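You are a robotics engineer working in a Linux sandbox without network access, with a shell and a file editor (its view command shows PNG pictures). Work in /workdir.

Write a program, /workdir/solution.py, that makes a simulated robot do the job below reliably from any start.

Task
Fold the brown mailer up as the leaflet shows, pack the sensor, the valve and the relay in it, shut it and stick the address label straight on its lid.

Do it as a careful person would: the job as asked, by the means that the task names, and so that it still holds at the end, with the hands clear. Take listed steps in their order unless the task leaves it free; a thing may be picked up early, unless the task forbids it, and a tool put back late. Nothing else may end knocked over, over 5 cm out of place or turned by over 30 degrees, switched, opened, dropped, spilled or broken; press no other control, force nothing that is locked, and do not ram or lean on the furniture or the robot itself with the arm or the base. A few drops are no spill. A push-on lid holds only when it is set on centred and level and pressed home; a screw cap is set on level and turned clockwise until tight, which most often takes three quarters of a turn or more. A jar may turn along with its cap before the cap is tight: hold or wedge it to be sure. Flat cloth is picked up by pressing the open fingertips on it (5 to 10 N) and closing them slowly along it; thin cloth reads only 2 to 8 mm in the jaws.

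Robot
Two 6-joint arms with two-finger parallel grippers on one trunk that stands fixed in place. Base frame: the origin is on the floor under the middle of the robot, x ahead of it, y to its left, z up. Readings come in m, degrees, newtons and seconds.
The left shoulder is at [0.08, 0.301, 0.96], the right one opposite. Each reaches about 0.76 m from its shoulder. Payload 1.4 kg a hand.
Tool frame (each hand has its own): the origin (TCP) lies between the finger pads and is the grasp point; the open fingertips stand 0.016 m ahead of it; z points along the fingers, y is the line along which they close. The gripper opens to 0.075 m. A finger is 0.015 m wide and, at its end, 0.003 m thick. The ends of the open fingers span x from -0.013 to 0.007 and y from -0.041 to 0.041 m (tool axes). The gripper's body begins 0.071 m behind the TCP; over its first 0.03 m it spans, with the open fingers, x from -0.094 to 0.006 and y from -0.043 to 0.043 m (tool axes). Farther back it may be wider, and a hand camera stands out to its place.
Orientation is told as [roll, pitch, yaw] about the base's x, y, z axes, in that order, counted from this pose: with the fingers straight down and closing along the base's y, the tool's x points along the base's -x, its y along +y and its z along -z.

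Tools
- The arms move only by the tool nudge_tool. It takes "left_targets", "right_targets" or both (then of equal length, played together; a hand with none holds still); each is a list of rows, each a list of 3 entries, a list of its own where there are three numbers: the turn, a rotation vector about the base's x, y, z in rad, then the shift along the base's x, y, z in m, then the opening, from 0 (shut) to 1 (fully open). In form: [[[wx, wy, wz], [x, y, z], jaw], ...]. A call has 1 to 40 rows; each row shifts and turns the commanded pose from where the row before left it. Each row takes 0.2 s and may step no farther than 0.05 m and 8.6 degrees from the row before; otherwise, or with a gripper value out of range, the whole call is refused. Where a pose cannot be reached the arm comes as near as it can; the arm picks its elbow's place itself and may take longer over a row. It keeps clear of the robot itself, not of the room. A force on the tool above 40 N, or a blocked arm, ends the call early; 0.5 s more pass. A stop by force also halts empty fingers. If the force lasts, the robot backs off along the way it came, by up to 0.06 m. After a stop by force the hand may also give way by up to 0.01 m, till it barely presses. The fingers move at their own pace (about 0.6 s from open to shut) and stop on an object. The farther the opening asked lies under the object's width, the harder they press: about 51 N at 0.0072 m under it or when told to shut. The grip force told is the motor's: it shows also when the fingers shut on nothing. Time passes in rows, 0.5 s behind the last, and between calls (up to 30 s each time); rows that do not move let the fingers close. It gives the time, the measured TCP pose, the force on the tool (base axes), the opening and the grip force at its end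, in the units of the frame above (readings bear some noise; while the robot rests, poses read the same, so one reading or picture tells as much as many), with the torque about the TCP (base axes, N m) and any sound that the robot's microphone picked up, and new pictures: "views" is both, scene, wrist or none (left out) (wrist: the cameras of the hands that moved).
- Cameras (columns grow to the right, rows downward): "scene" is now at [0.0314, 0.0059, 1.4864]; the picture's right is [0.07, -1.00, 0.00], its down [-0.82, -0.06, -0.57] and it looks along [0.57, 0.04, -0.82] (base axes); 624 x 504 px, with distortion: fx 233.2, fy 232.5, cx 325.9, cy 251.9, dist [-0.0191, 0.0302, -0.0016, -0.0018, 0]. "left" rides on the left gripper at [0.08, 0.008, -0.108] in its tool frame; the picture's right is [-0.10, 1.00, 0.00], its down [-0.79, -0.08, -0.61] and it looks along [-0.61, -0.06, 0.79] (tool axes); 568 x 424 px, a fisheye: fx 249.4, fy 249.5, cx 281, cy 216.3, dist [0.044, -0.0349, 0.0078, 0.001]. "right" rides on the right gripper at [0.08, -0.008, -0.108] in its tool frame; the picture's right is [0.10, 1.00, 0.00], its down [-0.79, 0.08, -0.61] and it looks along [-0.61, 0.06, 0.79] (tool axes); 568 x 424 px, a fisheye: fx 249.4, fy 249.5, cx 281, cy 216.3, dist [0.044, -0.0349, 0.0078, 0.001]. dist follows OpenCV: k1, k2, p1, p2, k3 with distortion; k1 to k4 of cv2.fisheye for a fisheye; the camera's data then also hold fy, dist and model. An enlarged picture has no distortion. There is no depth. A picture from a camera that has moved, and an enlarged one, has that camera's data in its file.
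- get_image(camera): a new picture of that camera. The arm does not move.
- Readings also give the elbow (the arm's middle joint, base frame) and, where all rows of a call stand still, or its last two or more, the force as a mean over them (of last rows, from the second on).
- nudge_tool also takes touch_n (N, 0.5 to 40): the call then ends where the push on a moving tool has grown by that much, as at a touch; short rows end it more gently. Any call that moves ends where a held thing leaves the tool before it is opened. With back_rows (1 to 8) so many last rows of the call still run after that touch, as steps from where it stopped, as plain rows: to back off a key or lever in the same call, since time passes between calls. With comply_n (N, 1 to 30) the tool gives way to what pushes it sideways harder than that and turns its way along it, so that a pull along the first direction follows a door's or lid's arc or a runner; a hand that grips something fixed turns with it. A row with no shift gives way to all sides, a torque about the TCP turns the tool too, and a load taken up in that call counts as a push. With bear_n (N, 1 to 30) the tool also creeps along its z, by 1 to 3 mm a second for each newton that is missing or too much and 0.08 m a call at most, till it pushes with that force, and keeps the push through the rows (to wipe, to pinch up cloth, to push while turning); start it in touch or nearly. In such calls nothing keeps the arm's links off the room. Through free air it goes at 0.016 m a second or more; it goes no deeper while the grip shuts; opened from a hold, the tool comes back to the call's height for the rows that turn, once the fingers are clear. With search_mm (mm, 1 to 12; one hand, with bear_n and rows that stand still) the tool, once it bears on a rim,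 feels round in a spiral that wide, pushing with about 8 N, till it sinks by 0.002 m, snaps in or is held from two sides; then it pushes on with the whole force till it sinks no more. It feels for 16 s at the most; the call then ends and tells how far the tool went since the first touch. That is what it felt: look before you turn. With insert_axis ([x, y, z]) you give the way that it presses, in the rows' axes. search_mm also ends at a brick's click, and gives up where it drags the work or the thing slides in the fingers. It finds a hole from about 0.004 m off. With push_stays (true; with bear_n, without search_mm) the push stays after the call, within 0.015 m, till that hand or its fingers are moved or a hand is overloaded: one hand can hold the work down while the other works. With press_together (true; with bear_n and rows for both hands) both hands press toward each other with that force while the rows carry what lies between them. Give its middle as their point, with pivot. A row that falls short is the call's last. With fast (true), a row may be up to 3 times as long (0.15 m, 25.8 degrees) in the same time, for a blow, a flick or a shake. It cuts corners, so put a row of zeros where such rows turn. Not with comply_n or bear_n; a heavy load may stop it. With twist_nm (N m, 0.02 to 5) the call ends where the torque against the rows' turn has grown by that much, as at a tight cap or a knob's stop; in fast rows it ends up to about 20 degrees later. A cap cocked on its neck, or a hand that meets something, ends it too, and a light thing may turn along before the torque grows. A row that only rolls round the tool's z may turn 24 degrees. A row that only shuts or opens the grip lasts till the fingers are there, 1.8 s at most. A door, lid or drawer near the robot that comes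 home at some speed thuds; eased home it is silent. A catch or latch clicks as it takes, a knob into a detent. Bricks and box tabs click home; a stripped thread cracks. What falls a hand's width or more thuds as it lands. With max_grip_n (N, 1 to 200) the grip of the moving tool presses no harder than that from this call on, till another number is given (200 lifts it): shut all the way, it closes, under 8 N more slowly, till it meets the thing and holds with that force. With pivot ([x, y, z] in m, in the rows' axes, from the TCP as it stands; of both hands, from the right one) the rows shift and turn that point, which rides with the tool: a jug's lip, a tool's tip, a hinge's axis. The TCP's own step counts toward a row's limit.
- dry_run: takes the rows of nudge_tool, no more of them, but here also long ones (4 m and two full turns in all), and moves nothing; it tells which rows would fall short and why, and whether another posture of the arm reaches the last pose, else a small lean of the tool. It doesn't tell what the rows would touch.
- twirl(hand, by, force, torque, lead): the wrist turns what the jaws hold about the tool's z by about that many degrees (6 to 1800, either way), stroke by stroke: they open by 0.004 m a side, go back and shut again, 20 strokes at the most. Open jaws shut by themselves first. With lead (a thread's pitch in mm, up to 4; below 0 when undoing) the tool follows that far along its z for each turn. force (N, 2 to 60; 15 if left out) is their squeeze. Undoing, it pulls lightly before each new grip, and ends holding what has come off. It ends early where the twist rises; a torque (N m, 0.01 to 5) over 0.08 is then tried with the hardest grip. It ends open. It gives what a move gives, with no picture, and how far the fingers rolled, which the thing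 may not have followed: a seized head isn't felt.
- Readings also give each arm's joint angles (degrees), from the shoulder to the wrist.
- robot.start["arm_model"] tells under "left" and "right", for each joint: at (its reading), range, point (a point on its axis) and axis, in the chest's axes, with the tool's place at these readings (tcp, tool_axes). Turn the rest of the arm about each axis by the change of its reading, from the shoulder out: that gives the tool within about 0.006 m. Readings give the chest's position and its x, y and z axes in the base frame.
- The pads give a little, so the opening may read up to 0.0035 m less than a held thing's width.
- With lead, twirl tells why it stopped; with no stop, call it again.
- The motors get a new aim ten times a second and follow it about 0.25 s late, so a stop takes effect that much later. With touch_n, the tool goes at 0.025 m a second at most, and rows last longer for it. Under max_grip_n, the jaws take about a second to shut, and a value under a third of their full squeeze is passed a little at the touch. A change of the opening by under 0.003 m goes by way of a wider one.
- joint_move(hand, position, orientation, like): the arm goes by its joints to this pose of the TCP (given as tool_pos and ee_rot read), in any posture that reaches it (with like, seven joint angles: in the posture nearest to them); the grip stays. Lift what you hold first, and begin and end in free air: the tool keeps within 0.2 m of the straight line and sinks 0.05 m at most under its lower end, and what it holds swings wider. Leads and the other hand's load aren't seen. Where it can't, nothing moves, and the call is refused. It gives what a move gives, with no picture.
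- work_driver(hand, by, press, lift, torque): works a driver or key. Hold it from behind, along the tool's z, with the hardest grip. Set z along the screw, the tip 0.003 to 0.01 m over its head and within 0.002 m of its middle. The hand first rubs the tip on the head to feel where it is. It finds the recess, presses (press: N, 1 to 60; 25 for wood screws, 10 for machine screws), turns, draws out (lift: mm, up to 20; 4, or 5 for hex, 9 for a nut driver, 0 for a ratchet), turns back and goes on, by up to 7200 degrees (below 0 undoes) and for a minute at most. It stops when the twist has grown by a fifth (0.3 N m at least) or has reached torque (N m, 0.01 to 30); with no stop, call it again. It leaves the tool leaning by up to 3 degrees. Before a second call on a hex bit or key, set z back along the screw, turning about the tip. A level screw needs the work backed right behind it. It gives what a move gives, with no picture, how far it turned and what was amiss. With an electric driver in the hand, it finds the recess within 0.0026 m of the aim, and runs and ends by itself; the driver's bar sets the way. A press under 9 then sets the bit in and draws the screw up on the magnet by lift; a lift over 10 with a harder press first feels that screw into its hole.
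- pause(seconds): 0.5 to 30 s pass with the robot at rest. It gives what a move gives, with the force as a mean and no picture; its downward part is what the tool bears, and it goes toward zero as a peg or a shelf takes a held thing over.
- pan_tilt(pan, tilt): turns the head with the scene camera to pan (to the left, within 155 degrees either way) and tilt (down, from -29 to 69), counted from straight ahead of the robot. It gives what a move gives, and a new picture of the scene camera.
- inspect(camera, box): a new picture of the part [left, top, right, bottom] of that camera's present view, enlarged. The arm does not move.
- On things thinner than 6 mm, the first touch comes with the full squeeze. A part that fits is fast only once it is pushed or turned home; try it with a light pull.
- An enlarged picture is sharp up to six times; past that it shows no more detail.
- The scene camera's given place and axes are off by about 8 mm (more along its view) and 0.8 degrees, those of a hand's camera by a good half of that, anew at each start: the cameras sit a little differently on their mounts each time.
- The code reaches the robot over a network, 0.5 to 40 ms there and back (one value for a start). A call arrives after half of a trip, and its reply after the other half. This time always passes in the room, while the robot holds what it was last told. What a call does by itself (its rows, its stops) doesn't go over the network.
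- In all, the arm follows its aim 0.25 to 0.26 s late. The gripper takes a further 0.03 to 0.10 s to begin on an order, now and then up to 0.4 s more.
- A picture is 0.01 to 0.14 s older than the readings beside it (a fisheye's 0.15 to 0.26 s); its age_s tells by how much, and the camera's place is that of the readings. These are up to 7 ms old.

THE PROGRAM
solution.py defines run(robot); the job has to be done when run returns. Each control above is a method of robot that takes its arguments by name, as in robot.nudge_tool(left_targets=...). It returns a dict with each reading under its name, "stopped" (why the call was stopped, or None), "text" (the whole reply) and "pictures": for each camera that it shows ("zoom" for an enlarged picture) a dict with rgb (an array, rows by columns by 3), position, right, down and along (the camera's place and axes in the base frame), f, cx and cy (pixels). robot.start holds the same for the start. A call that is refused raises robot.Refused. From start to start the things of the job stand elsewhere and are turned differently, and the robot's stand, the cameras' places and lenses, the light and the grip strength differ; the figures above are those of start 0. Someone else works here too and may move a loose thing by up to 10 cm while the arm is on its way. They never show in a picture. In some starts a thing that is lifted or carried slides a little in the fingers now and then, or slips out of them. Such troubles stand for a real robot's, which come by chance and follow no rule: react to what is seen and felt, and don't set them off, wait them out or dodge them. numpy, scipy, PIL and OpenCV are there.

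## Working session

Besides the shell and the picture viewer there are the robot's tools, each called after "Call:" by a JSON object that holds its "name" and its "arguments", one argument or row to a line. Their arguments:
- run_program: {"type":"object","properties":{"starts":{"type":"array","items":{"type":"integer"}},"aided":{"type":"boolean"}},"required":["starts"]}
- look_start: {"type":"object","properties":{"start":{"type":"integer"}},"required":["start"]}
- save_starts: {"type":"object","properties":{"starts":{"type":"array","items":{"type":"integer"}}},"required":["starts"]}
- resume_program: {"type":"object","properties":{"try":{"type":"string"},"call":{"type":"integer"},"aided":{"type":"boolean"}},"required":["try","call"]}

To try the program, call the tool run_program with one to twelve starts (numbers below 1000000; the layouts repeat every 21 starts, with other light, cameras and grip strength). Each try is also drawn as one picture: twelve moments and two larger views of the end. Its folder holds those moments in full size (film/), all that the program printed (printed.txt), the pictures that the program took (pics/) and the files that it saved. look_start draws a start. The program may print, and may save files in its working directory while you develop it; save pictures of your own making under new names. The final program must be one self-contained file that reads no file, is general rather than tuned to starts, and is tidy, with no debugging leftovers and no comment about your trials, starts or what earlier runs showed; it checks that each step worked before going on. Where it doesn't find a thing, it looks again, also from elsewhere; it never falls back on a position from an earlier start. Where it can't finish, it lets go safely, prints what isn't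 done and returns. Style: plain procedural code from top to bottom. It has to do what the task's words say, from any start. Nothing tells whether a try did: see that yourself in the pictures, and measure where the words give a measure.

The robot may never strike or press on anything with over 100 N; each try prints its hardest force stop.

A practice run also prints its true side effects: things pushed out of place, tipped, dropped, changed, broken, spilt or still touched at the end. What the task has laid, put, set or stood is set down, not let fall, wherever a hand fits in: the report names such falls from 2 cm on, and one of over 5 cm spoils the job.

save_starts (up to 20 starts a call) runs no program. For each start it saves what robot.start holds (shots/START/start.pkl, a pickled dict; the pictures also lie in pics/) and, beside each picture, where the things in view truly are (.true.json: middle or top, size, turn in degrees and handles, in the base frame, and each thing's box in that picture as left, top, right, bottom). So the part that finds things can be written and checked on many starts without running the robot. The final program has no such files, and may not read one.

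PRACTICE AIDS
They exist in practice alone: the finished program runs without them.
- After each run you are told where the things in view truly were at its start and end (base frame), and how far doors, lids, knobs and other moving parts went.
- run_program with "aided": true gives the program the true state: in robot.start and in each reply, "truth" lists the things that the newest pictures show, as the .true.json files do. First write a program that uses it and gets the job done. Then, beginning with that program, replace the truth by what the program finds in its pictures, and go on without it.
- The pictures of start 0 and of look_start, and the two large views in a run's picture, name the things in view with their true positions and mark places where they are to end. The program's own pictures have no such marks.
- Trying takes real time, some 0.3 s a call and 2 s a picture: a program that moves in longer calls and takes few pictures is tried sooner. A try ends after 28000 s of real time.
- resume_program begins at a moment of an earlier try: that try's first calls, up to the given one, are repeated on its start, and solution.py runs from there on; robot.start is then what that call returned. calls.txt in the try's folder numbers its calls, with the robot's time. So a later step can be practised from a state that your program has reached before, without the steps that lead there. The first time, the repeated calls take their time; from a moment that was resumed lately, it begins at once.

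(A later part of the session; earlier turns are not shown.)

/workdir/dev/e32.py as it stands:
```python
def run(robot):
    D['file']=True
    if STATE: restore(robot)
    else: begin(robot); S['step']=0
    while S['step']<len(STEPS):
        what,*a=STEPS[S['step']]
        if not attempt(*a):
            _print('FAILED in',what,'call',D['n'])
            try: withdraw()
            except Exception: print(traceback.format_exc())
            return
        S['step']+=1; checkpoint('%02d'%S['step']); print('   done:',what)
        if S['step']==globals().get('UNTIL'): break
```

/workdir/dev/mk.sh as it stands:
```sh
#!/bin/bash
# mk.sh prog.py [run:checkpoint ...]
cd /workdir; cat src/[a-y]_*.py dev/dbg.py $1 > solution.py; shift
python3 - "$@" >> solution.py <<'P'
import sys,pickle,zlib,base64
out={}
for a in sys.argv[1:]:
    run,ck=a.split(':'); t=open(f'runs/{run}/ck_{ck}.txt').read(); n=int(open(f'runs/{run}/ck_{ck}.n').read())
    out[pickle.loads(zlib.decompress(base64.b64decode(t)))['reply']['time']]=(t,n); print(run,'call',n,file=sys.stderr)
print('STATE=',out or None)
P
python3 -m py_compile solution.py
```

```bash
cd /workdir && dev/mk.sh dev/e32.py && cp -r src scratch/src_068
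```

```text
(no output)
```

Call:
{"name": "run_program", "arguments": {
  "starts": [0,5,24,27,29,31,33,35,37,39,23,32],
  "aided": true
}}

```text
start 0: the program ran to its end; ended at 807 s after 414 calls; force stops 0; side effects: none; picture: runs/068_start0/film.png
truly, at the start (base frame, m): brown mailer middle [0.409, 0.076, 0.741], turned -54.0 degrees; sensor middle [0.376, 0.499, 0.748], turned 24.0 degrees; brown mailer inside top [0.413, 0.078, 0.743], turned -54.0 degrees; valve middle [0.571, 0.357, 0.749], turned 37.0 degrees; relay middle [0.295, 0.419, 0.75], turned 100.0 degrees; address label middle [0.511, -0.193, 0.815], turned -111.0 degrees; brown mailer left inner wall middle [0.293, 0.235, 0.741], turned to 0.0 degrees (shut 90.0, open 0.0); brown mailer left wall top middle [0.314, 0.207, 0.741], turned to 0.0 degrees (shut 90.0, open 0.0); brown mailer left back ear middle [0.413, 0.223, 0.741], turned to 0.0 degrees (shut 90.0, open 0.0); brown mailer left outer wall middle [0.335, 0.178, 0.741], turned to -0.0 degrees (shut 90.0, open 0.0); brown mailer left lid wing middle [0.493, 0.269, 0.741], turned to 0.0 degrees (shut 90.0, open 0.0); brown mailer left front ear middle [0.268, 0.116, 0.741], turned to -0.0 degrees (shut 90.0, open 0.0); label feeder middle [0.546, -0.206, 0.777], turned -111.0 degrees; brown mailer back wall middle [0.483, 0.13, 0.741], turned to -0.0 degrees (shut 90.0, open 0.0); brown mailer lid middle [0.556, 0.183, 0.741], turned to -0.0 degrees (shut 90.0, open 0.0); brown mailer front wall middle [0.336, 0.022, 0.741], turned to 0.0 degrees (shut 90.0, open 0.0)
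truly, at the end (base frame, m): brown mailer middle [0.391, 0.0, 0.741], turned -86.0 degrees; address label middle [0.401, -0.009, 0.806], turned -86.0 degrees; brown mailer left wall top middle [0.386, 0.09, 0.807], turned to 87.2 degrees (shut 90.0, open 0.0); brown mailer left front ear middle [0.353, 0.088, 0.773], turned to 89.5 degrees (shut 90.0, open 0.0); brown mailer left outer wall middle [0.385, 0.093, 0.774], turned to 89.6 degrees (shut 90.0, open 0.0); brown mailer left inner wall middle [0.386, 0.086, 0.775], turned to 92.2 degrees (shut 90.0, open 0.0); brown mailer left lid wing middle [0.393, 0.083, 0.78], turned to 89.3 degrees (shut 90.0, open 0.0); brown mailer left back ear middle [0.421, 0.092, 0.775], turned to 89.6 degrees (shut 90.0, open 0.0); brown mailer right wall top middle [0.397, -0.09, 0.807], turned to 87.6 degrees (shut 90.0, open 0.0); brown mailer right front ear middle [0.364, -0.092, 0.773], turned to 89.5 degrees (shut 90.0, open 0.0); brown mailer right outer wall middle [0.397, -0.093, 0.774], turned to 89.6 degrees (shut 90.0, open 0.0); brown mailer right inner wall middle [0.397, -0.086, 0.775], turned to 91.8 degrees (shut 90.0, open 0.0); label feeder middle [0.548, -0.207, 0.777], turned -111.0 degrees; brown mailer right lid wing middle [0.404, -0.081, 0.78], turned to 90.7 degrees (shut 90.0, open 0.0); brown mailer right back ear middle [0.432, -0.088, 0.775], turned to 89.5 degrees (shut 90.0, open 0.0); brown mailer lid middle [0.398, 0.001, 0.804], turned to 96.7 degrees (shut 90.0, open 0.0)
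truly, parts that move: brown mailer left inner wall turns from 90 (shut) to 0 (open) degrees: 0 at the start, 0 to 113.8 on the way, 92.2 at the end; brown mailer left wall top turns from 90 (shut) to 0 (open) degrees: 0 at the start, 0 to 90.6 on the way, 87.2 at the end; brown mailer left back ear turns from 90 (shut) to 0 (open) degrees: 0 at the start, 0 to 172 on the way, 89.6 at the end; brown mailer left outer wall turns from 90 (shut) to 0 (open) degrees: -0 at the start, -0 to 90.4 on the way, 89.6 at the end; brown mailer left lid wing turns from 90 (shut) to 0 (open) degrees: 0 at the start, 0 to 172 on the way, 89.3 at the end; brown mailer left front ear turns from 90 (shut) to 0 (open) degrees: -0 at the start, -78.7 to 172 on the way, 89.5 at the end; brown mailer back wall turns from 90 (shut) to 0 (open) degrees: -0 at the start, -0.1 to 91.2 on the way, 85.5 at the end; brown mailer lid turns from 90 (shut) to 0 (open) degrees: -0 at the start, -24.5 to 96.8 on the way, 96.7 at the end
414 The label lies 10 mm and 0.1 degrees off its place.

start 5: the program ran to its end; ended at 823 s after 448 calls; force stops 0; side effects: none; picture: runs/068_start5/film.png
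truly, at the start (base frame, m): brown mailer middle [0.375, -0.156, 0.741], turned -58.0 degrees; sensor middle [0.358, 0.171, 0.748], turned 119.0 degrees; brown mailer inside top [0.378, -0.154, 0.743], turned -58.0 degrees; valve middle [0.507, 0.277, 0.749], turned -22.0 degrees; relay middle [0.504, 0.167, 0.75], turned 134.0 degrees; address label middle [0.546, -0.409, 0.815], turned -54.0 degrees; brown mailer front wall middle [0.297, -0.204, 0.741], turned to 0.0 degrees (shut 90.0, open 0.0); brown mailer right front ear middle [0.36, -0.302, 0.741], turned to -0.0 degrees (shut 90.0, open 0.0); brown mailer right outer wall middle [0.441, -0.263, 0.741], turned to -0.0 degrees (shut 90.0, open 0.0); brown mailer left front ear middle [0.237, -0.105, 0.741], turned to -0.0 degrees (shut 90.0, open 0.0); brown mailer back wall middle [0.452, -0.107, 0.741], turned to -0.0 degrees (shut 90.0, open 0.0); brown mailer left outer wall middle [0.308, -0.049, 0.741], turned to -0.0 degrees (shut 90.0, open 0.0); brown mailer right wall top middle [0.46, -0.293, 0.741], turned to 0.0 degrees (shut 90.0, open 0.0); brown mailer right back ear middle [0.513, -0.207, 0.741], turned to 0.0 degrees (shut 90.0, open 0.0); brown mailer left wall top middle [0.289, -0.019, 0.741], turned to 0.0 degrees (shut 90.0, open 0.0); brown mailer right inner wall middle [0.479, -0.323, 0.741], turned to 0.0 degrees (shut 90.0, open 0.0)
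truly, at the end (base frame, m): brown mailer middle [0.36, 0.021, 0.741], turned -100.0 degrees; sensor middle [0.362, 0.017, 0.751], turned 171.0 degrees; brown mailer inside top [0.364, 0.021, 0.743], turned -100.0 degrees; valve middle [0.376, 0.068, 0.752], turned -10.0 degrees; relay middle [0.355, -0.039, 0.753], turned 165.0 degrees; address label middle [0.546, -0.409, 0.815], turned -54.0 degrees; brown mailer left wall top middle [0.375, 0.11, 0.807], turned to 87.1 degrees (shut 90.0, open 0.0); label feeder middle [0.576, -0.387, 0.777], turned -54.0 degrees; brown mailer left lid wing middle [0.403, 0.098, 0.857], turned to 88.2 degrees (shut 90.0, open 0.0); brown mailer left outer wall middle [0.376, 0.114, 0.774], turned to 89.6 degrees (shut 90.0, open 0.0); brown mailer right lid wing middle [0.376, -0.064, 0.857], turned to 92.0 degrees (shut 90.0, open 0.0); brown mailer left inner wall middle [0.375, 0.106, 0.775], turned to 92.3 degrees (shut 90.0, open 0.0); brown mailer right wall top middle [0.345, -0.068, 0.807], turned to 87.5 degrees (shut 90.0, open 0.0); brown mailer left back ear middle [0.411, 0.104, 0.775], turned to 89.5 degrees (shut 90.0, open 0.0); brown mailer right outer wall middle [0.345, -0.071, 0.774], turned to 89.6 degrees (shut 90.0, open 0.0); brown mailer right front ear middle [0.313, -0.062, 0.772], turned to 89.5 degrees (shut 90.0, open 0.0)
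truly, parts that move: brown mailer front wall turns from 90 (shut) to 0 (open) degrees: 0 at the start, 0 to 161.9 on the way, 90.6 at the end; brown mailer right front ear turns from 90 (shut) to 0 (open) degrees: -0 at the start, -78.8 to 172 on the way, 89.5 at the end; brown mailer right outer wall turns from 90 (shut) to 0 (open) degrees: -0 at the start, -0 to 90.4 on the way, 89.6 at the end; brown mailer left front ear turns from 90 (shut) to 0 (open) degrees: -0 at the start, -78.8 to 172 on the way, 89.5 at the end; brown mailer back wall turns from 90 (shut) to 0 (open) degrees: -0 at the start, -1.2 to 91.2 on the way, 84 at the end; brown mailer left outer wall turns from 90 (shut) to 0 (open) degrees: -0 at the start, -0 to 90.4 on the way, 89.6 at the end; brown mailer right wall top turns from 90 (shut) to 0 (open) degrees: 0 at the start, 0 to 90.1 on the way, 87.5 at the end; brown mailer right back ear turns from 90 (shut) to 0 (open) degrees: 0 at the start, 0 to 172 on the way, 89.5 at the end
399 Trouble: the mailer does not look as it should
418 Trouble: a hand cannot get to its place
442 Trouble: a hand cannot get to its place
FAILED in shutting the lid call 442

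start 24: the program ran to its end; ended at 940 s after 485 calls; force stops 0; side effects: none; picture: runs/068_start24/film.png
truly, at the start (base frame, m): brown mailer middle [0.54, -0.035, 0.742], turned 41.0 degrees; sensor middle [0.515, 0.316, 0.748], turned 94.0 degrees; brown mailer inside top [0.537, -0.032, 0.743], turned 41.0 degrees; valve middle [0.604, 0.206, 0.749], turned 36.0 degrees; relay middle [0.438, 0.277, 0.75], turned 106.0 degrees; address label middle [0.356, -0.446, 0.815], turned -78.0 degrees; brown mailer tuck flap middle [0.366, 0.168, 0.742], turned to 0.0 degrees (shut 90.0, open 0.0); brown mailer left back ear middle [0.393, -0.042, 0.742], turned to -0.0 degrees (shut 90.0, open 0.0); brown mailer left inner wall middle [0.39, -0.163, 0.742], turned to 0.0 degrees (shut 90.0, open 0.0); brown mailer left wall top middle [0.417, -0.14, 0.741], turned to 0.0 degrees (shut 90.0, open 0.0); brown mailer left outer wall middle [0.444, -0.117, 0.742], turned to -0.0 degrees (shut 90.0, open 0.0); brown mailer left lid wing middle [0.341, 0.034, 0.742], turned to 0.1 degrees (shut 90.0, open 0.0); brown mailer lid middle [0.422, 0.103, 0.742], turned to 0.0 degrees (shut 90.0, open 0.0); brown mailer right lid wing middle [0.502, 0.172, 0.742], turned to -0.0 degrees (shut 90.0, open 0.0); brown mailer left front ear middle [0.51, -0.179, 0.742], turned to -0.0 degrees (shut 90.0, open 0.0); brown mailer back wall middle [0.48, 0.034, 0.742], turned to -0.0 degrees (shut 90.0, open 0.0)
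truly, at the end (base frame, m): brown mailer middle [0.399, -0.022, 0.741], turned -91.0 degrees; address label middle [0.398, -0.041, 0.805], turned -89.0 degrees; label feeder middle [0.392, -0.438, 0.777], turned -78.0 degrees; brown mailer right wall top middle [0.398, -0.113, 0.807], turned to 88.8 degrees (shut 90.0, open 0.0); brown mailer right outer wall middle [0.398, -0.116, 0.774], turned to 89.6 degrees (shut 90.0, open 0.0); brown mailer right inner wall middle [0.398, -0.109, 0.775], turned to 90.6 degrees (shut 90.0, open 0.0); brown mailer right lid wing middle [0.406, -0.104, 0.78], turned to 91.5 degrees (shut 90.0, open 0.0); brown mailer right back ear middle [0.434, -0.113, 0.775], turned to 89.5 degrees (shut 90.0, open 0.0); brown mailer left wall top middle [0.4, 0.068, 0.807], turned to 87.3 degrees (shut 90.0, open 0.0); brown mailer left outer wall middle [0.4, 0.071, 0.774], turned to 89.6 degrees (shut 90.0, open 0.0); brown mailer left inner wall middle [0.4, 0.064, 0.775], turned to 92.1 degrees (shut 90.0, open 0.0); brown mailer left lid wing middle [0.407, 0.06, 0.78], turned to 89.2 degrees (shut 90.0, open 0.0); brown mailer left back ear middle [0.435, 0.067, 0.775], turned to 89.7 degrees (shut 90.0, open 0.0); brown mailer front wall middle [0.341, -0.022, 0.774], turned to 90.5 degrees (shut 90.0, open 0.0); brown mailer tuck flap middle [0.346, -0.022, 0.773], turned to 82.0 degrees (shut 90.0, open 0.0); brown mailer lid middle [0.406, -0.022, 0.804], turned to 97.0 degrees (shut 90.0, open 0.0)
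truly, parts that move: brown mailer tuck flap turns from 90 (shut) to 0 (open) degrees: 0 at the start, 0 to 121.9 on the way, 82 at the end; brown mailer left back ear turns from 90 (shut) to 0 (open) degrees: -0 at the start, -0 to 172 on the way, 89.7 at the end; brown mailer left inner wall turns from 90 (shut) to 0 (open) degrees: 0 at the start, 0 to 112.6 on the way, 92.1 at the end; brown mailer left wall top turns from 90 (shut) to 0 (open) degrees: 0 at the start, -0.1 to 98.9 on the way, 87.3 at the end; brown mailer left outer wall turns from 90 (shut) to 0 (open) degrees: -0 at the start, -0 to 90.4 on the way, 89.6 at the end; brown mailer left lid wing turns from 90 (shut) to 0 (open) degrees: 0.1 at the start, 0.1 to 172 on the way, 89.2 at the end; brown mailer lid turns from 90 (shut) to 0 (open) degrees: 0 at the start, -22 to 97.1 on the way, 97 at the end; brown mailer right lid wing turns from 90 (shut) to 0 (open) degrees: -0 at the start, -0 to 172 on the way, 91.5 at the end
485 The label lies 5 mm and 0.9 degrees off its place.

start 27: the program ran to its end; ended at 599 s after 308 calls; force stops 1, the hardest at 40 N; side effects: none; picture: runs/068_start27/film.png
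truly, at the start (base frame, m): brown mailer middle [0.448, -0.119, 0.741], turned 51.0 degrees; sensor middle [0.36, 0.202, 0.748], turned 98.0 degrees; brown mailer inside top [0.445, -0.116, 0.743], turned 51.0 degrees; valve middle [0.519, 0.158, 0.749], turned 111.0 degrees; relay middle [0.578, 0.236, 0.75], turned -174.0 degrees; address label middle [0.571, -0.378, 0.815], turned -83.0 degrees; brown mailer left back ear middle [0.305, -0.152, 0.741], turned to 0.0 degrees (shut 90.0, open 0.0); brown mailer left outer wall middle [0.368, -0.216, 0.741], turned to -0.0 degrees (shut 90.0, open 0.0); brown mailer left lid wing middle [0.24, -0.086, 0.741], turned to 0.0 degrees (shut 90.0, open 0.0); brown mailer left wall top middle [0.345, -0.244, 0.741], turned to 0.0 degrees (shut 90.0, open 0.0); brown mailer left inner wall middle [0.323, -0.271, 0.741], turned to 0.0 degrees (shut 90.0, open 0.0); brown mailer back wall middle [0.377, -0.061, 0.741], turned to -0.0 degrees (shut 90.0, open 0.0); brown mailer lid middle [0.307, -0.004, 0.741], turned to -0.0 degrees (shut 90.0, open 0.0); brown mailer left front ear middle [0.444, -0.266, 0.741], turned to -0.0 degrees (shut 90.0, open 0.0); brown mailer tuck flap middle [0.241, 0.051, 0.741], turned to -0.0 degrees (shut 90.0, open 0.0); brown mailer front wall middle [0.519, -0.177, 0.741], turned to 0.0 degrees (shut 90.0, open 0.0)
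truly, at the end (base frame, m): brown mailer middle [0.394, 0.002, 0.76], turned -90.0 degrees; sensor middle [0.414, 0.361, 0.748], turned 179.0 degrees; brown mailer inside top [0.399, 0.002, 0.761], turned -90.0 degrees; valve middle [0.522, 0.337, 0.749], turned 180.0 degrees; relay middle [0.585, 0.271, 0.75], turned 180.0 degrees; address label middle [0.571, -0.378, 0.815], turned -83.0 degrees; brown mailer left inner wall middle [0.418, 0.171, 0.827], turned to 1.1 degrees (shut 90.0, open 0.0); brown mailer right inner wall middle [0.394, -0.195, 0.761], turned to 0.0 degrees (shut 90.0, open 0.0); brown mailer left wall top middle [0.409, 0.147, 0.803], turned to 4.3 degrees (shut 90.0, open 0.0); brown mailer right wall top middle [0.394, -0.16, 0.761], turned to 0.1 degrees (shut 90.0, open 0.0); brown mailer left front ear middle [0.369, 0.096, 0.806], turned to 80.5 degrees (shut 90.0, open 0.0); brown mailer left outer wall middle [0.402, 0.12, 0.781], turned to 41.1 degrees (shut 90.0, open 0.0); label feeder middle [0.608, -0.373, 0.777], turned -83.0 degrees; brown mailer right front ear middle [0.369, -0.087, 0.806], turned to 90.9 degrees (shut 90.0, open 0.0); brown mailer right outer wall middle [0.394, -0.124, 0.761], turned to 0.0 degrees (shut 90.0, open 0.0); brown mailer right back ear middle [0.481, -0.087, 0.768], turned to 91.5 degrees (shut 90.0, open 0.0)
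truly, parts that move: brown mailer left back ear turns from 90 (shut) to 0 (open) degrees: 0 at the start, 0 to 172 on the way, 90 at the end; brown mailer left outer wall turns from 90 (shut) to 0 (open) degrees: -0 at the start, -0 to 90.5 on the way, 41.1 at the end; brown mailer left lid wing turns from 90 (shut) to 0 (open) degrees: 0 at the start, 0 to 0.4 on the way, 0.4 at the end; brown mailer left wall top turns from 90 (shut) to 0 (open) degrees: 0 at the start, 0 to 17.3 on the way, 4.3 at the end; brown mailer left inner wall turns from 90 (shut) to 0 (open) degrees: 0 at the start, 0 to 12.9 on the way, 1.1 at the end; brown mailer back wall turns from 90 (shut) to 0 (open) degrees: -0 at the start, -1.5 to 66 on the way, 19.1 at the end; brown mailer lid turns from 90 (shut) to 0 (open) degrees: -0 at the start, -0.9 to -0 on the way, -0.9 at the end; brown mailer left front ear turns from 90 (shut) to 0 (open) degrees: -0 at the start, -78.8 to 172 on the way, 80.5 at the end
198 Trouble: the edge of a flap slips off the finger
271 Trouble: the fingers have missed the ear
301 Trouble: the fingers have missed the ear
304 Trouble: a move ended short: stopped in row 2 (right hand): the arm was blocked; the commanded pose
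FAILED in the first side wall call 304

start 29: the program ran to its end; ended at 789 s after 422 calls; force stops 0; side effects: none; picture: runs/068_start29/film.png
truly, at the start (base frame, m): brown mailer middle [0.453, -0.067, 0.741], turned -68.0 degrees; sensor middle [0.482, 0.248, 0.748], turned 136.0 degrees; brown mailer inside top [0.457, -0.065, 0.743], turned -68.0 degrees; valve middle [0.578, 0.277, 0.749], turned -152.0 degrees; relay middle [0.592, 0.194, 0.75], turned 34.0 degrees; address label middle [0.413, -0.461, 0.815], turned -59.0 degrees; brown mailer front wall middle [0.369, -0.101, 0.741], turned to 0.0 degrees (shut 90.0, open 0.0); brown mailer right front ear middle [0.414, -0.208, 0.741], turned to -0.0 degrees (shut 90.0, open 0.0); brown mailer left front ear middle [0.326, 0.007, 0.741], turned to -0.0 degrees (shut 90.0, open 0.0); brown mailer right outer wall middle [0.501, -0.183, 0.741], turned to -0.0 degrees (shut 90.0, open 0.0); brown mailer left outer wall middle [0.406, 0.05, 0.741], turned to -0.0 degrees (shut 90.0, open 0.0); brown mailer right wall top middle [0.514, -0.217, 0.741], turned to 0.0 degrees (shut 90.0, open 0.0); brown mailer left wall top middle [0.392, 0.083, 0.741], turned to 0.0 degrees (shut 90.0, open 0.0); brown mailer right inner wall middle [0.528, -0.249, 0.741], turned to 0.0 degrees (shut 90.0, open 0.0); brown mailer back wall middle [0.538, -0.032, 0.741], turned to -0.0 degrees (shut 90.0, open 0.0); brown mailer left inner wall middle [0.379, 0.116, 0.741], turned to 0.0 degrees (shut 90.0, open 0.0)
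truly, at the end (base frame, m): brown mailer middle [0.322, -0.004, 0.741], turned -92.0 degrees; sensor middle [0.313, -0.006, 0.751], turned 178.0 degrees; brown mailer inside top [0.326, -0.004, 0.743], turned -92.0 degrees; valve middle [0.318, 0.044, 0.752], turned 179.0 degrees; relay middle [0.324, -0.059, 0.753], turned -4.0 degrees; address label middle [0.413, -0.461, 0.815], turned -59.0 degrees; label feeder middle [0.445, -0.442, 0.777], turned -59.0 degrees; brown mailer right lid wing middle [0.359, -0.086, 0.863], turned to 91.8 degrees (shut 90.0, open 0.0); brown mailer right wall top middle [0.319, -0.094, 0.807], turned to 88.6 degrees (shut 90.0, open 0.0); brown mailer left lid wing middle [0.365, 0.076, 0.864], turned to 90.6 degrees (shut 90.0, open 0.0); brown mailer left wall top middle [0.326, 0.086, 0.807], turned to 87.5 degrees (shut 90.0, open 0.0); brown mailer right outer wall middle [0.318, -0.097, 0.774], turned to 89.6 degrees (shut 90.0, open 0.0); brown mailer right inner wall middle [0.319, -0.09, 0.775], turned to 90.7 degrees (shut 90.0, open 0.0); brown mailer left outer wall middle [0.326, 0.09, 0.774], turned to 89.6 degrees (shut 90.0, open 0.0); brown mailer left inner wall middle [0.325, 0.083, 0.775], turned to 91.9 degrees (shut 90.0, open 0.0); brown mailer left back ear middle [0.362, 0.085, 0.775], turned to 89.5 degrees (shut 90.0, open 0.0)
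truly, parts that move: brown mailer front wall turns from 90 (shut) to 0 (open) degrees: 0 at the start, 0 to 161.9 on the way, 90.4 at the end; brown mailer right front ear turns from 90 (shut) to 0 (open) degrees: -0 at the start, -78.8 to 172 on the way, 89.5 at the end; brown mailer left front ear turns from 90 (shut) to 0 (open) degrees: -0 at the start, -78.8 to 172 on the way, 89.5 at the end; brown mailer right outer wall turns from 90 (shut) to 0 (open) degrees: -0 at the start, -0 to 90.4 on the way, 89.6 at the end; brown mailer left outer wall turns from 90 (shut) to 0 (open) degrees: -0 at the start, -0 to 90.4 on the way, 89.6 at the end; brown mailer right wall top turns from 90 (shut) to 0 (open) degrees: 0 at the start, 0 to 89.6 on the way, 88.6 at the end; brown mailer left wall top turns from 90 (shut) to 0 (open) degrees: 0 at the start, 0 to 98.5 on the way, 87.5 at the end; brown mailer right inner wall turns from 90 (shut) to 0 (open) degrees: 0 at the start, 0 to 109.7 on the way, 90.7 at the end
402 Trouble: the mailer does not look as it should
411 Trouble: the mailer does not look as it should
420 Trouble: the mailer does not look as it should
FAILED in shutting the lid call 420

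start 31: the program ran to its end; ended at 459 s after 230 calls; force stops 2, the hardest at 40 N; side effects: none; picture: runs/068_start31/film.png
truly, at the start (base frame, m): brown mailer middle [0.495, 0.05, 0.741], turned 144.0 degrees; sensor middle [0.477, 0.463, 0.748], turned -39.0 degrees; brown mailer inside top [0.493, 0.046, 0.743], turned 144.0 degrees; valve middle [0.413, 0.331, 0.749], turned 20.0 degrees; relay middle [0.593, 0.321, 0.75], turned 124.0 degrees; address label middle [0.558, -0.38, 0.815], turned -82.0 degrees; brown mailer right lid wing middle [0.302, -0.036, 0.741], turned to -0.0 degrees (shut 90.0, open 0.0); brown mailer right inner wall middle [0.335, 0.165, 0.741], turned to -0.0 degrees (shut 90.0, open 0.0); brown mailer right back ear middle [0.348, 0.045, 0.741], turned to -0.0 degrees (shut 90.0, open 0.0); brown mailer right wall top middle [0.364, 0.144, 0.741], turned to -0.0 degrees (shut 90.0, open 0.0); brown mailer lid middle [0.389, -0.098, 0.741], turned to -0.0 degrees (shut 90.0, open 0.0); brown mailer tuck flap middle [0.338, -0.167, 0.741], turned to -0.0 degrees (shut 90.0, open 0.0); brown mailer right outer wall middle [0.393, 0.123, 0.741], turned to -0.0 degrees (shut 90.0, open 0.0); brown mailer right front ear middle [0.454, 0.191, 0.741], turned to -0.0 degrees (shut 90.0, open 0.0); brown mailer back wall middle [0.441, -0.025, 0.741], turned to -0.0 degrees (shut 90.0, open 0.0); brown mailer left lid wing middle [0.474, -0.16, 0.741], turned to 0.0 degrees (shut 90.0, open 0.0)
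truly, at the end (base frame, m): brown mailer middle [0.465, 0.004, 0.742], turned -91.0 degrees; sensor middle [0.477, 0.463, 0.748], turned -39.0 degrees; brown mailer inside top [0.469, 0.004, 0.743], turned -91.0 degrees; valve middle [0.413, 0.331, 0.749], turned 20.0 degrees; relay middle [0.593, 0.321, 0.75], turned 124.0 degrees; address label middle [0.558, -0.38, 0.815], turned -82.0 degrees; brown mailer right inner wall middle [0.46, -0.193, 0.742], turned to -0.1 degrees (shut 90.0, open 0.0); brown mailer left inner wall middle [0.47, 0.202, 0.742], turned to -0.0 degrees (shut 90.0, open 0.0); brown mailer right front ear middle [0.372, -0.11, 0.742], turned to 0.2 degrees (shut 90.0, open 0.0); brown mailer right wall top middle [0.461, -0.157, 0.742], turned to 0.0 degrees (shut 90.0, open 0.0); brown mailer left front ear middle [0.378, 0.123, 0.742], turned to 0.6 degrees (shut 90.0, open 0.0); label feeder middle [0.595, -0.375, 0.777], turned -82.0 degrees; brown mailer left wall top middle [0.469, 0.166, 0.742], turned to 0.0 degrees (shut 90.0, open 0.0); brown mailer right outer wall middle [0.462, -0.122, 0.742], turned to 0.0 degrees (shut 90.0, open 0.0); brown mailer left outer wall middle [0.468, 0.13, 0.742], turned to 0.0 degrees (shut 90.0, open 0.0); brown mailer right back ear middle [0.533, -0.089, 0.781], turned to 85.3 degrees (shut 90.0, open 0.0)
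truly, parts that move: brown mailer right lid wing turns from 90 (shut) to 0 (open) degrees: -0 at the start, -0 to 0.4 on the way, 0.3 at the end; brown mailer right inner wall turns from 90 (shut) to 0 (open) degrees: -0 at the start, -0.1 to -0 on the way, -0.1 at the end; brown mailer right back ear turns from 90 (shut) to 0 (open) degrees: -0 at the start, -0 to 172 on the way, 85.3 at the end; brown mailer right wall top turns from 90 (shut) to 0 (open) degrees: -0 at the start, -0.1 to 0.1 on the way, 0 at the end; brown mailer lid turns from 90 (shut) to 0 (open) degrees: -0 at the start, -0.7 to 0.1 on the way, -0.7 at the end; brown mailer tuck flap turns from 90 (shut) to 0 (open) degrees: -0 at the start, -0 to 0.3 on the way, 0.3 at the end; brown mailer right outer wall turns from 90 (shut) to 0 (open) degrees: -0 at the start, -0 to 0.3 on the way, 0 at the end; brown mailer right front ear turns from 90 (shut) to 0 (open) degrees: -0 at the start, -0 to 1.2 on the way, 0.2 at the end
220 Trouble: the mailer does not look as it should
224 Trouble: the mailer does not look as it should
228 Trouble: the mailer does not look as it should
FAILED in the first side wall call 228

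start 33: the program ran to its end; ended at 795 s after 426 calls; force stops 0; side effects: none; picture: runs/068_start33/film.png
truly, at the start (base frame, m): brown mailer middle [0.434, -0.038, 0.741], turned -122.0 degrees; sensor middle [0.343, 0.166, 0.748], turned 138.0 degrees; brown mailer inside top [0.438, -0.04, 0.743], turned -122.0 degrees; valve middle [0.352, 0.286, 0.749], turned 103.0 degrees; relay middle [0.612, 0.298, 0.75], turned 16.0 degrees; address label middle [0.389, -0.476, 0.815], turned -60.0 degrees; brown mailer right front ear middle [0.296, -0.089, 0.741], turned to -0.0 degrees (shut 90.0, open 0.0); brown mailer right wall top middle [0.349, -0.175, 0.741], turned to 0.0 degrees (shut 90.0, open 0.0); brown mailer right outer wall middle [0.368, -0.145, 0.741], turned to -0.0 degrees (shut 90.0, open 0.0); brown mailer right inner wall middle [0.33, -0.205, 0.741], turned to 0.0 degrees (shut 90.0, open 0.0); brown mailer front wall middle [0.357, 0.01, 0.741], turned to 0.0 degrees (shut 90.0, open 0.0); brown mailer right back ear middle [0.449, -0.184, 0.741], turned to 0.0 degrees (shut 90.0, open 0.0); brown mailer left front ear middle [0.419, 0.108, 0.741], turned to -0.0 degrees (shut 90.0, open 0.0); brown mailer back wall middle [0.512, -0.086, 0.741], turned to -0.0 degrees (shut 90.0, open 0.0); brown mailer right lid wing middle [0.533, -0.224, 0.741], turned to 0.0 degrees (shut 90.0, open 0.0); brown mailer left outer wall middle [0.501, 0.069, 0.741], turned to -0.0 degrees (shut 90.0, open 0.0)
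truly, at the end (base frame, m): brown mailer middle [0.317, -0.012, 0.741], turned -82.0 degrees; sensor middle [0.313, -0.011, 0.751], turned -172.0 degrees; brown mailer inside top [0.321, -0.011, 0.743], turned -82.0 degrees; valve middle [0.316, 0.043, 0.752], turned 10.0 degrees; relay middle [0.333, -0.061, 0.753], turned 4.0 degrees; address label middle [0.389, -0.476, 0.815], turned -60.0 degrees; label feeder middle [0.422, -0.458, 0.777], turned -60.0 degrees; brown mailer left lid wing middle [0.344, 0.082, 0.863], turned to 73.6 degrees (shut 90.0, open 0.0); brown mailer right wall top middle [0.33, -0.101, 0.807], turned to 89.0 degrees (shut 90.0, open 0.0); brown mailer left wall top middle [0.304, 0.078, 0.806], turned to 92.0 degrees (shut 90.0, open 0.0); brown mailer right lid wing middle [0.367, -0.087, 0.863], turned to 91.3 degrees (shut 90.0, open 0.0); brown mailer left outer wall middle [0.304, 0.081, 0.774], turned to 89.6 degrees (shut 90.0, open 0.0); brown mailer right outer wall middle [0.331, -0.104, 0.774], turned to 89.6 degrees (shut 90.0, open 0.0); brown mailer left back ear middle [0.34, 0.083, 0.775], turned to 89.5 degrees (shut 90.0, open 0.0); brown mailer left inner wall middle [0.305, 0.074, 0.774], turned to 87.3 degrees (shut 90.0, open 0.0); brown mailer right inner wall middle [0.33, -0.097, 0.775], turned to 90.4 degrees (shut 90.0, open 0.0)
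truly, parts that move: brown mailer right front ear turns from 90 (shut) to 0 (open) degrees: -0 at the start, -77.9 to 172 on the way, 89.5 at the end; brown mailer right wall top turns from 90 (shut) to 0 (open) degrees: 0 at the start, 0 to 90.4 on the way, 89 at the end; brown mailer right outer wall turns from 90 (shut) to 0 (open) degrees: -0 at the start, -0 to 90.4 on the way, 89.6 at the end; brown mailer right inner wall turns from 90 (shut) to 0 (open) degrees: 0 at the start, 0 to 110.2 on the way, 90.4 at the end; brown mailer front wall turns from 90 (shut) to 0 (open) degrees: 0 at the start, 0 to 161.3 on the way, 90.5 at the end; brown mailer right back ear turns from 90 (shut) to 0 (open) degrees: 0 at the start, 0 to 172 on the way, 89.7 at the end; brown mailer left front ear turns from 90 (shut) to 0 (open) degrees: -0 at the start, -77.9 to 172 on the way, 89.5 at the end; brown mailer back wall turns from 90 (shut) to 0 (open) degrees: -0 at the start, -0.4 to 91.2 on the way, 84.5 at the end
406 Trouble: the mailer does not look as it should
415 Trouble: the mailer does not look as it should
424 Trouble: the mailer does not look as it should
FAILED in shutting the lid call 424

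start 35: the program ran to its end; ended at 1082 s after 577 calls; force stops 4, the hardest at 48 N; side effects: none; picture: runs/068_start35/film.png
truly, at the start (base frame, m): brown mailer middle [0.447, -0.108, 0.741], turned 44.0 degrees; sensor middle [0.609, 0.274, 0.748], turned 51.0 degrees; brown mailer inside top [0.444, -0.105, 0.743], turned 44.0 degrees; valve middle [0.401, 0.317, 0.749], turned -56.0 degrees; relay middle [0.31, 0.216, 0.75], turned 101.0 degrees; address label middle [0.462, -0.415, 0.815], turned -70.0 degrees; brown mailer left outer wall middle [0.356, -0.195, 0.741], turned to -0.0 degrees (shut 90.0, open 0.0); brown mailer left wall top middle [0.33, -0.22, 0.741], turned to 0.0 degrees (shut 90.0, open 0.0); brown mailer left back ear middle [0.3, -0.123, 0.741], turned to 0.0 degrees (shut 90.0, open 0.0); brown mailer left inner wall middle [0.304, -0.244, 0.741], turned to 0.0 degrees (shut 90.0, open 0.0); brown mailer left front ear middle [0.425, -0.253, 0.741], turned to -0.0 degrees (shut 90.0, open 0.0); brown mailer right lid wing middle [0.397, 0.097, 0.741], turned to 0.0 degrees (shut 90.0, open 0.0); brown mailer tuck flap middle [0.261, 0.085, 0.741], turned to -0.0 degrees (shut 90.0, open 0.0); brown mailer back wall middle [0.383, -0.042, 0.741], turned to -0.0 degrees (shut 90.0, open 0.0); brown mailer front wall middle [0.51, -0.174, 0.741], turned to 0.0 degrees (shut 90.0, open 0.0); brown mailer left lid wing middle [0.244, -0.05, 0.741], turned to 0.0 degrees (shut 90.0, open 0.0)
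truly, at the end (base frame, m): brown mailer middle [0.371, -0.042, 0.741], turned -96.0 degrees; sensor middle [0.374, -0.077, 0.751], turned -3.0 degrees; brown mailer inside top [0.375, -0.043, 0.743], turned -96.0 degrees; valve middle [0.363, -0.042, 0.752], turned -3.0 degrees; relay middle [0.364, -0.112, 0.753], turned 175.0 degrees; address label middle [0.462, -0.415, 0.815], turned -70.0 degrees; label feeder middle [0.497, -0.402, 0.777], turned -70.0 degrees; brown mailer right lid wing middle [0.371, -0.124, 0.834], turned to 91.1 degrees (shut 90.0, open 0.0); brown mailer right wall top middle [0.361, -0.132, 0.807], turned to 87.2 degrees (shut 90.0, open 0.0); brown mailer right outer wall middle [0.361, -0.135, 0.774], turned to 89.6 degrees (shut 90.0, open 0.0); brown mailer right inner wall middle [0.362, -0.128, 0.775], turned to 92.1 degrees (shut 90.0, open 0.0); brown mailer tuck flap middle [0.334, -0.038, 0.883], turned to 68.5 degrees (shut 90.0, open 0.0); brown mailer left wall top middle [0.381, 0.047, 0.807], turned to 86.7 degrees (shut 90.0, open 0.0); brown mailer left lid wing middle [0.389, 0.038, 0.834], turned to 91.1 degrees (shut 90.0, open 0.0); brown mailer lid middle [0.398, -0.045, 0.85], turned to 46.6 degrees (shut 90.0, open 0.0); brown mailer left outer wall middle [0.382, 0.051, 0.774], turned to 89.6 degrees (shut 90.0, open 0.0)
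truly, parts that move: brown mailer left outer wall turns from 90 (shut) to 0 (open) degrees: -0 at the start, -0 to 90.4 on the way, 89.6 at the end; brown mailer left wall top turns from 90 (shut) to 0 (open) degrees: 0 at the start, 0 to 99 on the way, 86.7 at the end; brown mailer left back ear turns from 90 (shut) to 0 (open) degrees: 0 at the start, 0 to 172 on the way, 89.5 at the end; brown mailer left inner wall turns from 90 (shut) to 0 (open) degrees: 0 at the start, 0 to 108.8 on the way, 92.6 at the end; brown mailer left front ear turns from 90 (shut) to 0 (open) degrees: -0 at the start, -78.8 to 172 on the way, 89.5 at the end; brown mailer right lid wing turns from 90 (shut) to 0 (open) degrees: 0 at the start, -0.8 to 172 on the way, 91.1 at the end; brown mailer tuck flap turns from 90 (shut) to 0 (open) degrees: -0 at the start, -0 to 122.6 on the way, 68.5 at the end; brown mailer back wall turns from 90 (shut) to 0 (open) degrees: -0 at the start, -0.2 to 91.2 on the way, 84.5 at the end
111 Trouble: the blank does not slide into place
433 Trouble: the lid does not stay shut
503 Trouble: a move ended short: stopped in row 3 (left hand): the force on the tool passed its limit a
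575 Trouble: the lid does not stay shut
FAILED in shutting the lid call 575

start 37: the program ran to its end; ended at 856 s after 449 calls; force stops 0; side effects: none; picture: runs/068_start37/film.png
truly, at the start (base frame, m): brown mailer middle [0.309, 0.081, 0.741], turned -77.0 degrees; sensor middle [0.476, 0.338, 0.748], turned -85.0 degrees; brown mailer inside top [0.313, 0.082, 0.743], turned -77.0 degrees; valve middle [0.293, 0.368, 0.749], turned 66.0 degrees; relay middle [0.398, 0.353, 0.75], turned -64.0 degrees; address label middle [0.533, -0.23, 0.815], turned -115.0 degrees; brown mailer right front ear middle [0.249, -0.053, 0.741], turned to -0.0 degrees (shut 90.0, open 0.0); brown mailer front wall middle [0.221, 0.06, 0.741], turned to 0.0 degrees (shut 90.0, open 0.0); brown mailer right outer wall middle [0.339, -0.042, 0.741], turned to -0.0 degrees (shut 90.0, open 0.0); brown mailer left inner wall middle [0.263, 0.273, 0.741], turned to 0.0 degrees (shut 90.0, open 0.0); brown mailer left wall top middle [0.272, 0.238, 0.741], turned to 0.0 degrees (shut 90.0, open 0.0); brown mailer right wall top middle [0.347, -0.076, 0.741], turned to 0.0 degrees (shut 90.0, open 0.0); brown mailer left back ear middle [0.37, 0.215, 0.741], turned to 0.0 degrees (shut 90.0, open 0.0); brown mailer left outer wall middle [0.28, 0.204, 0.741], turned to -0.0 degrees (shut 90.0, open 0.0); brown mailer right inner wall middle [0.355, -0.111, 0.741], turned to 0.0 degrees (shut 90.0, open 0.0); brown mailer right back ear middle [0.424, -0.011, 0.741], turned to 0.0 degrees (shut 90.0, open 0.0)
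truly, at the end (base frame, m): brown mailer middle [0.395, -0.002, 0.741], turned -93.0 degrees; address label middle [0.404, -0.026, 0.806], turned -91.0 degrees; brown mailer right wall top middle [0.391, -0.092, 0.807], turned to 87.8 degrees (shut 90.0, open 0.0); brown mailer left wall top middle [0.399, 0.088, 0.807], turned to 87.9 degrees (shut 90.0, open 0.0); brown mailer right outer wall middle [0.391, -0.096, 0.774], turned to 89.6 degrees (shut 90.0, open 0.0); brown mailer left outer wall middle [0.399, 0.091, 0.774], turned to 89.6 degrees (shut 90.0, open 0.0); brown mailer right inner wall middle [0.392, -0.089, 0.775], turned to 91.5 degrees (shut 90.0, open 0.0); label feeder middle [0.567, -0.246, 0.777], turned -115.0 degrees; brown mailer left inner wall middle [0.399, 0.084, 0.775], turned to 91.4 degrees (shut 90.0, open 0.0); brown mailer right lid wing middle [0.4, -0.084, 0.78], turned to 91.6 degrees (shut 90.0, open 0.0); brown mailer left lid wing middle [0.407, 0.08, 0.78], turned to 89.2 degrees (shut 90.0, open 0.0); brown mailer right back ear middle [0.427, -0.094, 0.775], turned to 89.7 degrees (shut 90.0, open 0.0); brown mailer left back ear middle [0.435, 0.086, 0.775], turned to 89.5 degrees (shut 90.0, open 0.0); brown mailer front wall middle [0.337, 0.0, 0.774], turned to 90.7 degrees (shut 90.0, open 0.0); brown mailer tuck flap middle [0.343, 0.0, 0.773], turned to 80.9 degrees (shut 90.0, open 0.0); brown mailer lid middle [0.403, -0.003, 0.804], turned to 98.0 degrees (shut 90.0, open 0.0)
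truly, parts that move: brown mailer right front ear turns from 90 (shut) to 0 (open) degrees: -0 at the start, -78.8 to 172 on the way, 89.5 at the end; brown mailer front wall turns from 90 (shut) to 0 (open) degrees: 0 at the start, 0 to 161.9 on the way, 90.7 at the end; brown mailer right outer wall turns from 90 (shut) to 0 (open) degrees: -0 at the start, -0 to 90.4 on the way, 89.6 at the end; brown mailer left inner wall turns from 90 (shut) to 0 (open) degrees: 0 at the start, 0 to 108.1 on the way, 91.4 at the end; brown mailer left wall top turns from 90 (shut) to 0 (open) degrees: 0 at the start, 0 to 90.1 on the way, 87.9 at the end; brown mailer right wall top turns from 90 (shut) to 0 (open) degrees: 0 at the start, 0 to 98.8 on the way, 87.8 at the end; brown mailer left back ear turns from 90 (shut) to 0 (open) degrees: 0 at the start, 0 to 172 on the way, 89.5 at the end; brown mailer left outer wall turns from 90 (shut) to 0 (open) degrees: -0 at the start, -0 to 90.4 on the way, 89.6 at the end
449 The label lies 6 mm and 1.3 degrees off its place.

start 39: the program ran to its end; ended at 912 s after 485 calls; force stops 0; side effects: none; picture: runs/068_start39/film.png
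truly, at the start (base frame, m): brown mailer middle [0.328, 0.038, 0.741], turned -60.0 degrees; sensor middle [0.407, 0.38, 0.748], turned 40.0 degrees; brown mailer inside top [0.332, 0.04, 0.743], turned -60.0 degrees; valve middle [0.319, 0.337, 0.749], turned -57.0 degrees; relay middle [0.505, 0.307, 0.75], turned -98.0 degrees; address label middle [0.465, -0.396, 0.815], turned -53.0 degrees; brown mailer front wall middle [0.249, -0.008, 0.741], turned to 0.0 degrees (shut 90.0, open 0.0); brown mailer right front ear middle [0.308, -0.108, 0.741], turned to -0.0 degrees (shut 90.0, open 0.0); brown mailer left front ear middle [0.192, 0.094, 0.741], turned to -0.0 degrees (shut 90.0, open 0.0); brown mailer right outer wall middle [0.391, -0.072, 0.741], turned to -0.0 degrees (shut 90.0, open 0.0); brown mailer left outer wall middle [0.266, 0.147, 0.741], turned to -0.0 degrees (shut 90.0, open 0.0); brown mailer back wall middle [0.408, 0.083, 0.741], turned to -0.0 degrees (shut 90.0, open 0.0); brown mailer right wall top middle [0.409, -0.103, 0.741], turned to 0.0 degrees (shut 90.0, open 0.0); brown mailer left inner wall middle [0.23, 0.209, 0.741], turned to 0.0 degrees (shut 90.0, open 0.0); brown mailer left wall top middle [0.248, 0.178, 0.741], turned to -0.0 degrees (shut 90.0, open 0.0); brown mailer left back ear middle [0.349, 0.183, 0.741], turned to 0.0 degrees (shut 90.0, open 0.0)
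truly, at the end (base frame, m): brown mailer middle [0.324, -0.021, 0.741], turned -89.0 degrees; sensor middle [0.326, -0.022, 0.751], turned 4.0 degrees; brown mailer inside top [0.328, -0.021, 0.743], turned -89.0 degrees; valve middle [0.318, 0.028, 0.752], turned 3.0 degrees; relay middle [0.328, -0.076, 0.753], turned 0.0 degrees; address label middle [0.465, -0.396, 0.815], turned -53.0 degrees; label feeder middle [0.495, -0.373, 0.777], turned -53.0 degrees; brown mailer right lid wing middle [0.355, -0.102, 0.859], turned to 91.7 degrees (shut 90.0, open 0.0); brown mailer left lid wing middle [0.354, 0.066, 0.859], turned to 79.4 degrees (shut 90.0, open 0.0); brown mailer right wall top middle [0.325, -0.111, 0.807], turned to 88.8 degrees (shut 90.0, open 0.0); brown mailer left wall top middle [0.323, 0.069, 0.806], turned to 94.3 degrees (shut 90.0, open 0.0); brown mailer right outer wall middle [0.325, -0.115, 0.774], turned to 89.6 degrees (shut 90.0, open 0.0); brown mailer right inner wall middle [0.325, -0.108, 0.775], turned to 90.5 degrees (shut 90.0, open 0.0); brown mailer left outer wall middle [0.323, 0.072, 0.774], turned to 89.6 degrees (shut 90.0, open 0.0); brown mailer left inner wall middle [0.323, 0.065, 0.774], turned to 85.0 degrees (shut 90.0, open 0.0); brown mailer left back ear middle [0.358, 0.069, 0.775], turned to 89.5 degrees (shut 90.0, open 0.0)
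truly, parts that move: brown mailer front wall turns from 90 (shut) to 0 (open) degrees: 0 at the start, 0 to 161.7 on the way, 90.3 at the end; brown mailer right front ear turns from 90 (shut) to 0 (open) degrees: -0 at the start, -78.8 to 172 on the way, 89.5 at the end; brown mailer left front ear turns from 90 (shut) to 0 (open) degrees: -0 at the start, -78.8 to 172 on the way, 89.5 at the end; brown mailer right outer wall turns from 90 (shut) to 0 (open) degrees: -0 at the start, -0 to 90.4 on the way, 89.6 at the end; brown mailer left outer wall turns from 90 (shut) to 0 (open) degrees: -0 at the start, -0 to 90.4 on the way, 89.6 at the end; brown mailer back wall turns from 90 (shut) to 0 (open) degrees: -0 at the start, -0.2 to 91.2 on the way, 85.1 at the end; brown mailer right wall top turns from 90 (shut) to 0 (open) degrees: 0 at the start, 0 to 90 on the way, 88.8 at the end; brown mailer left inner wall turns from 90 (shut) to 0 (open) degrees: 0 at the start, 0 to 100.5 on the way, 85 at the end
395 Trouble: the lid does not stay shut
474 Trouble: the mailer does not look as it should
483 Trouble: the mailer does not look as it should
FAILED in shutting the lid call 483

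start 23: the program ran to its end; ended at 970 s after 517 calls; force stops 4, the hardest at 42 N; side effects: none; picture: runs/068_start23/film.png
truly, at the start (base frame, m): brown mailer middle [0.354, 0.08, 0.741], turned -106.0 degrees; sensor middle [0.54, 0.234, 0.748], turned 23.0 degrees; brown mailer inside top [0.358, 0.079, 0.743], turned -106.0 degrees; valve middle [0.318, 0.438, 0.749], turned -50.0 degrees; relay middle [0.483, 0.371, 0.75], turned -16.0 degrees; address label middle [0.435, -0.265, 0.815], turned -116.0 degrees; label feeder middle [0.469, -0.281, 0.777], turned -116.0 degrees; brown mailer left front ear middle [0.3, 0.217, 0.741], turned to -0.0 degrees (shut 90.0, open 0.0); brown mailer left wall top middle [0.399, 0.236, 0.741], turned to 0.0 degrees (shut 90.0, open 0.0); brown mailer left outer wall middle [0.389, 0.201, 0.741], turned to -0.0 degrees (shut 90.0, open 0.0); brown mailer left inner wall middle [0.409, 0.27, 0.741], turned to 0.0 degrees (shut 90.0, open 0.0); brown mailer front wall middle [0.267, 0.105, 0.741], turned to 0.0 degrees (shut 90.0, open 0.0); brown mailer left back ear middle [0.473, 0.167, 0.741], turned to 0.0 degrees (shut 90.0, open 0.0); brown mailer right inner wall middle [0.3, -0.109, 0.741], turned to 0.0 degrees (shut 90.0, open 0.0); brown mailer back wall middle [0.442, 0.055, 0.741], turned to -0.0 degrees (shut 90.0, open 0.0); brown mailer right wall top middle [0.31, -0.075, 0.741], turned to 0.0 degrees (shut 90.0, open 0.0)
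truly, at the end (base frame, m): brown mailer middle [0.347, 0.048, 0.741], turned -101.0 degrees; sensor middle [0.353, 0.043, 0.751], turned -11.0 degrees; brown mailer inside top [0.351, 0.048, 0.743], turned -101.0 degrees; valve middle [0.359, 0.098, 0.752], turned -12.0 degrees; relay middle [0.338, -0.012, 0.753], turned -12.0 degrees; address label middle [0.435, -0.265, 0.815], turned -116.0 degrees; label feeder middle [0.469, -0.281, 0.777], turned -116.0 degrees; brown mailer left wall top middle [0.364, 0.137, 0.807], turned to 88.7 degrees (shut 90.0, open 0.0); brown mailer left lid wing middle [0.384, 0.125, 0.852], turned to 90.4 degrees (shut 90.0, open 0.0); brown mailer left outer wall middle [0.364, 0.14, 0.774], turned to 89.6 degrees (shut 90.0, open 0.0); brown mailer left inner wall middle [0.363, 0.133, 0.775], turned to 90.6 degrees (shut 90.0, open 0.0); brown mailer left back ear middle [0.399, 0.13, 0.775], turned to 89.5 degrees (shut 90.0, open 0.0); brown mailer tuck flap middle [0.342, 0.049, 0.914], turned to 66.2 degrees (shut 90.0, open 0.0); brown mailer right lid wing middle [0.354, -0.035, 0.851], turned to 91.9 degrees (shut 90.0, open 0.0); brown mailer front wall middle [0.29, 0.059, 0.774], turned to 91.2 degrees (shut 90.0, open 0.0); brown mailer right wall top middle [0.331, -0.04, 0.807], turned to 88.1 degrees (shut 90.0, open 0.0)
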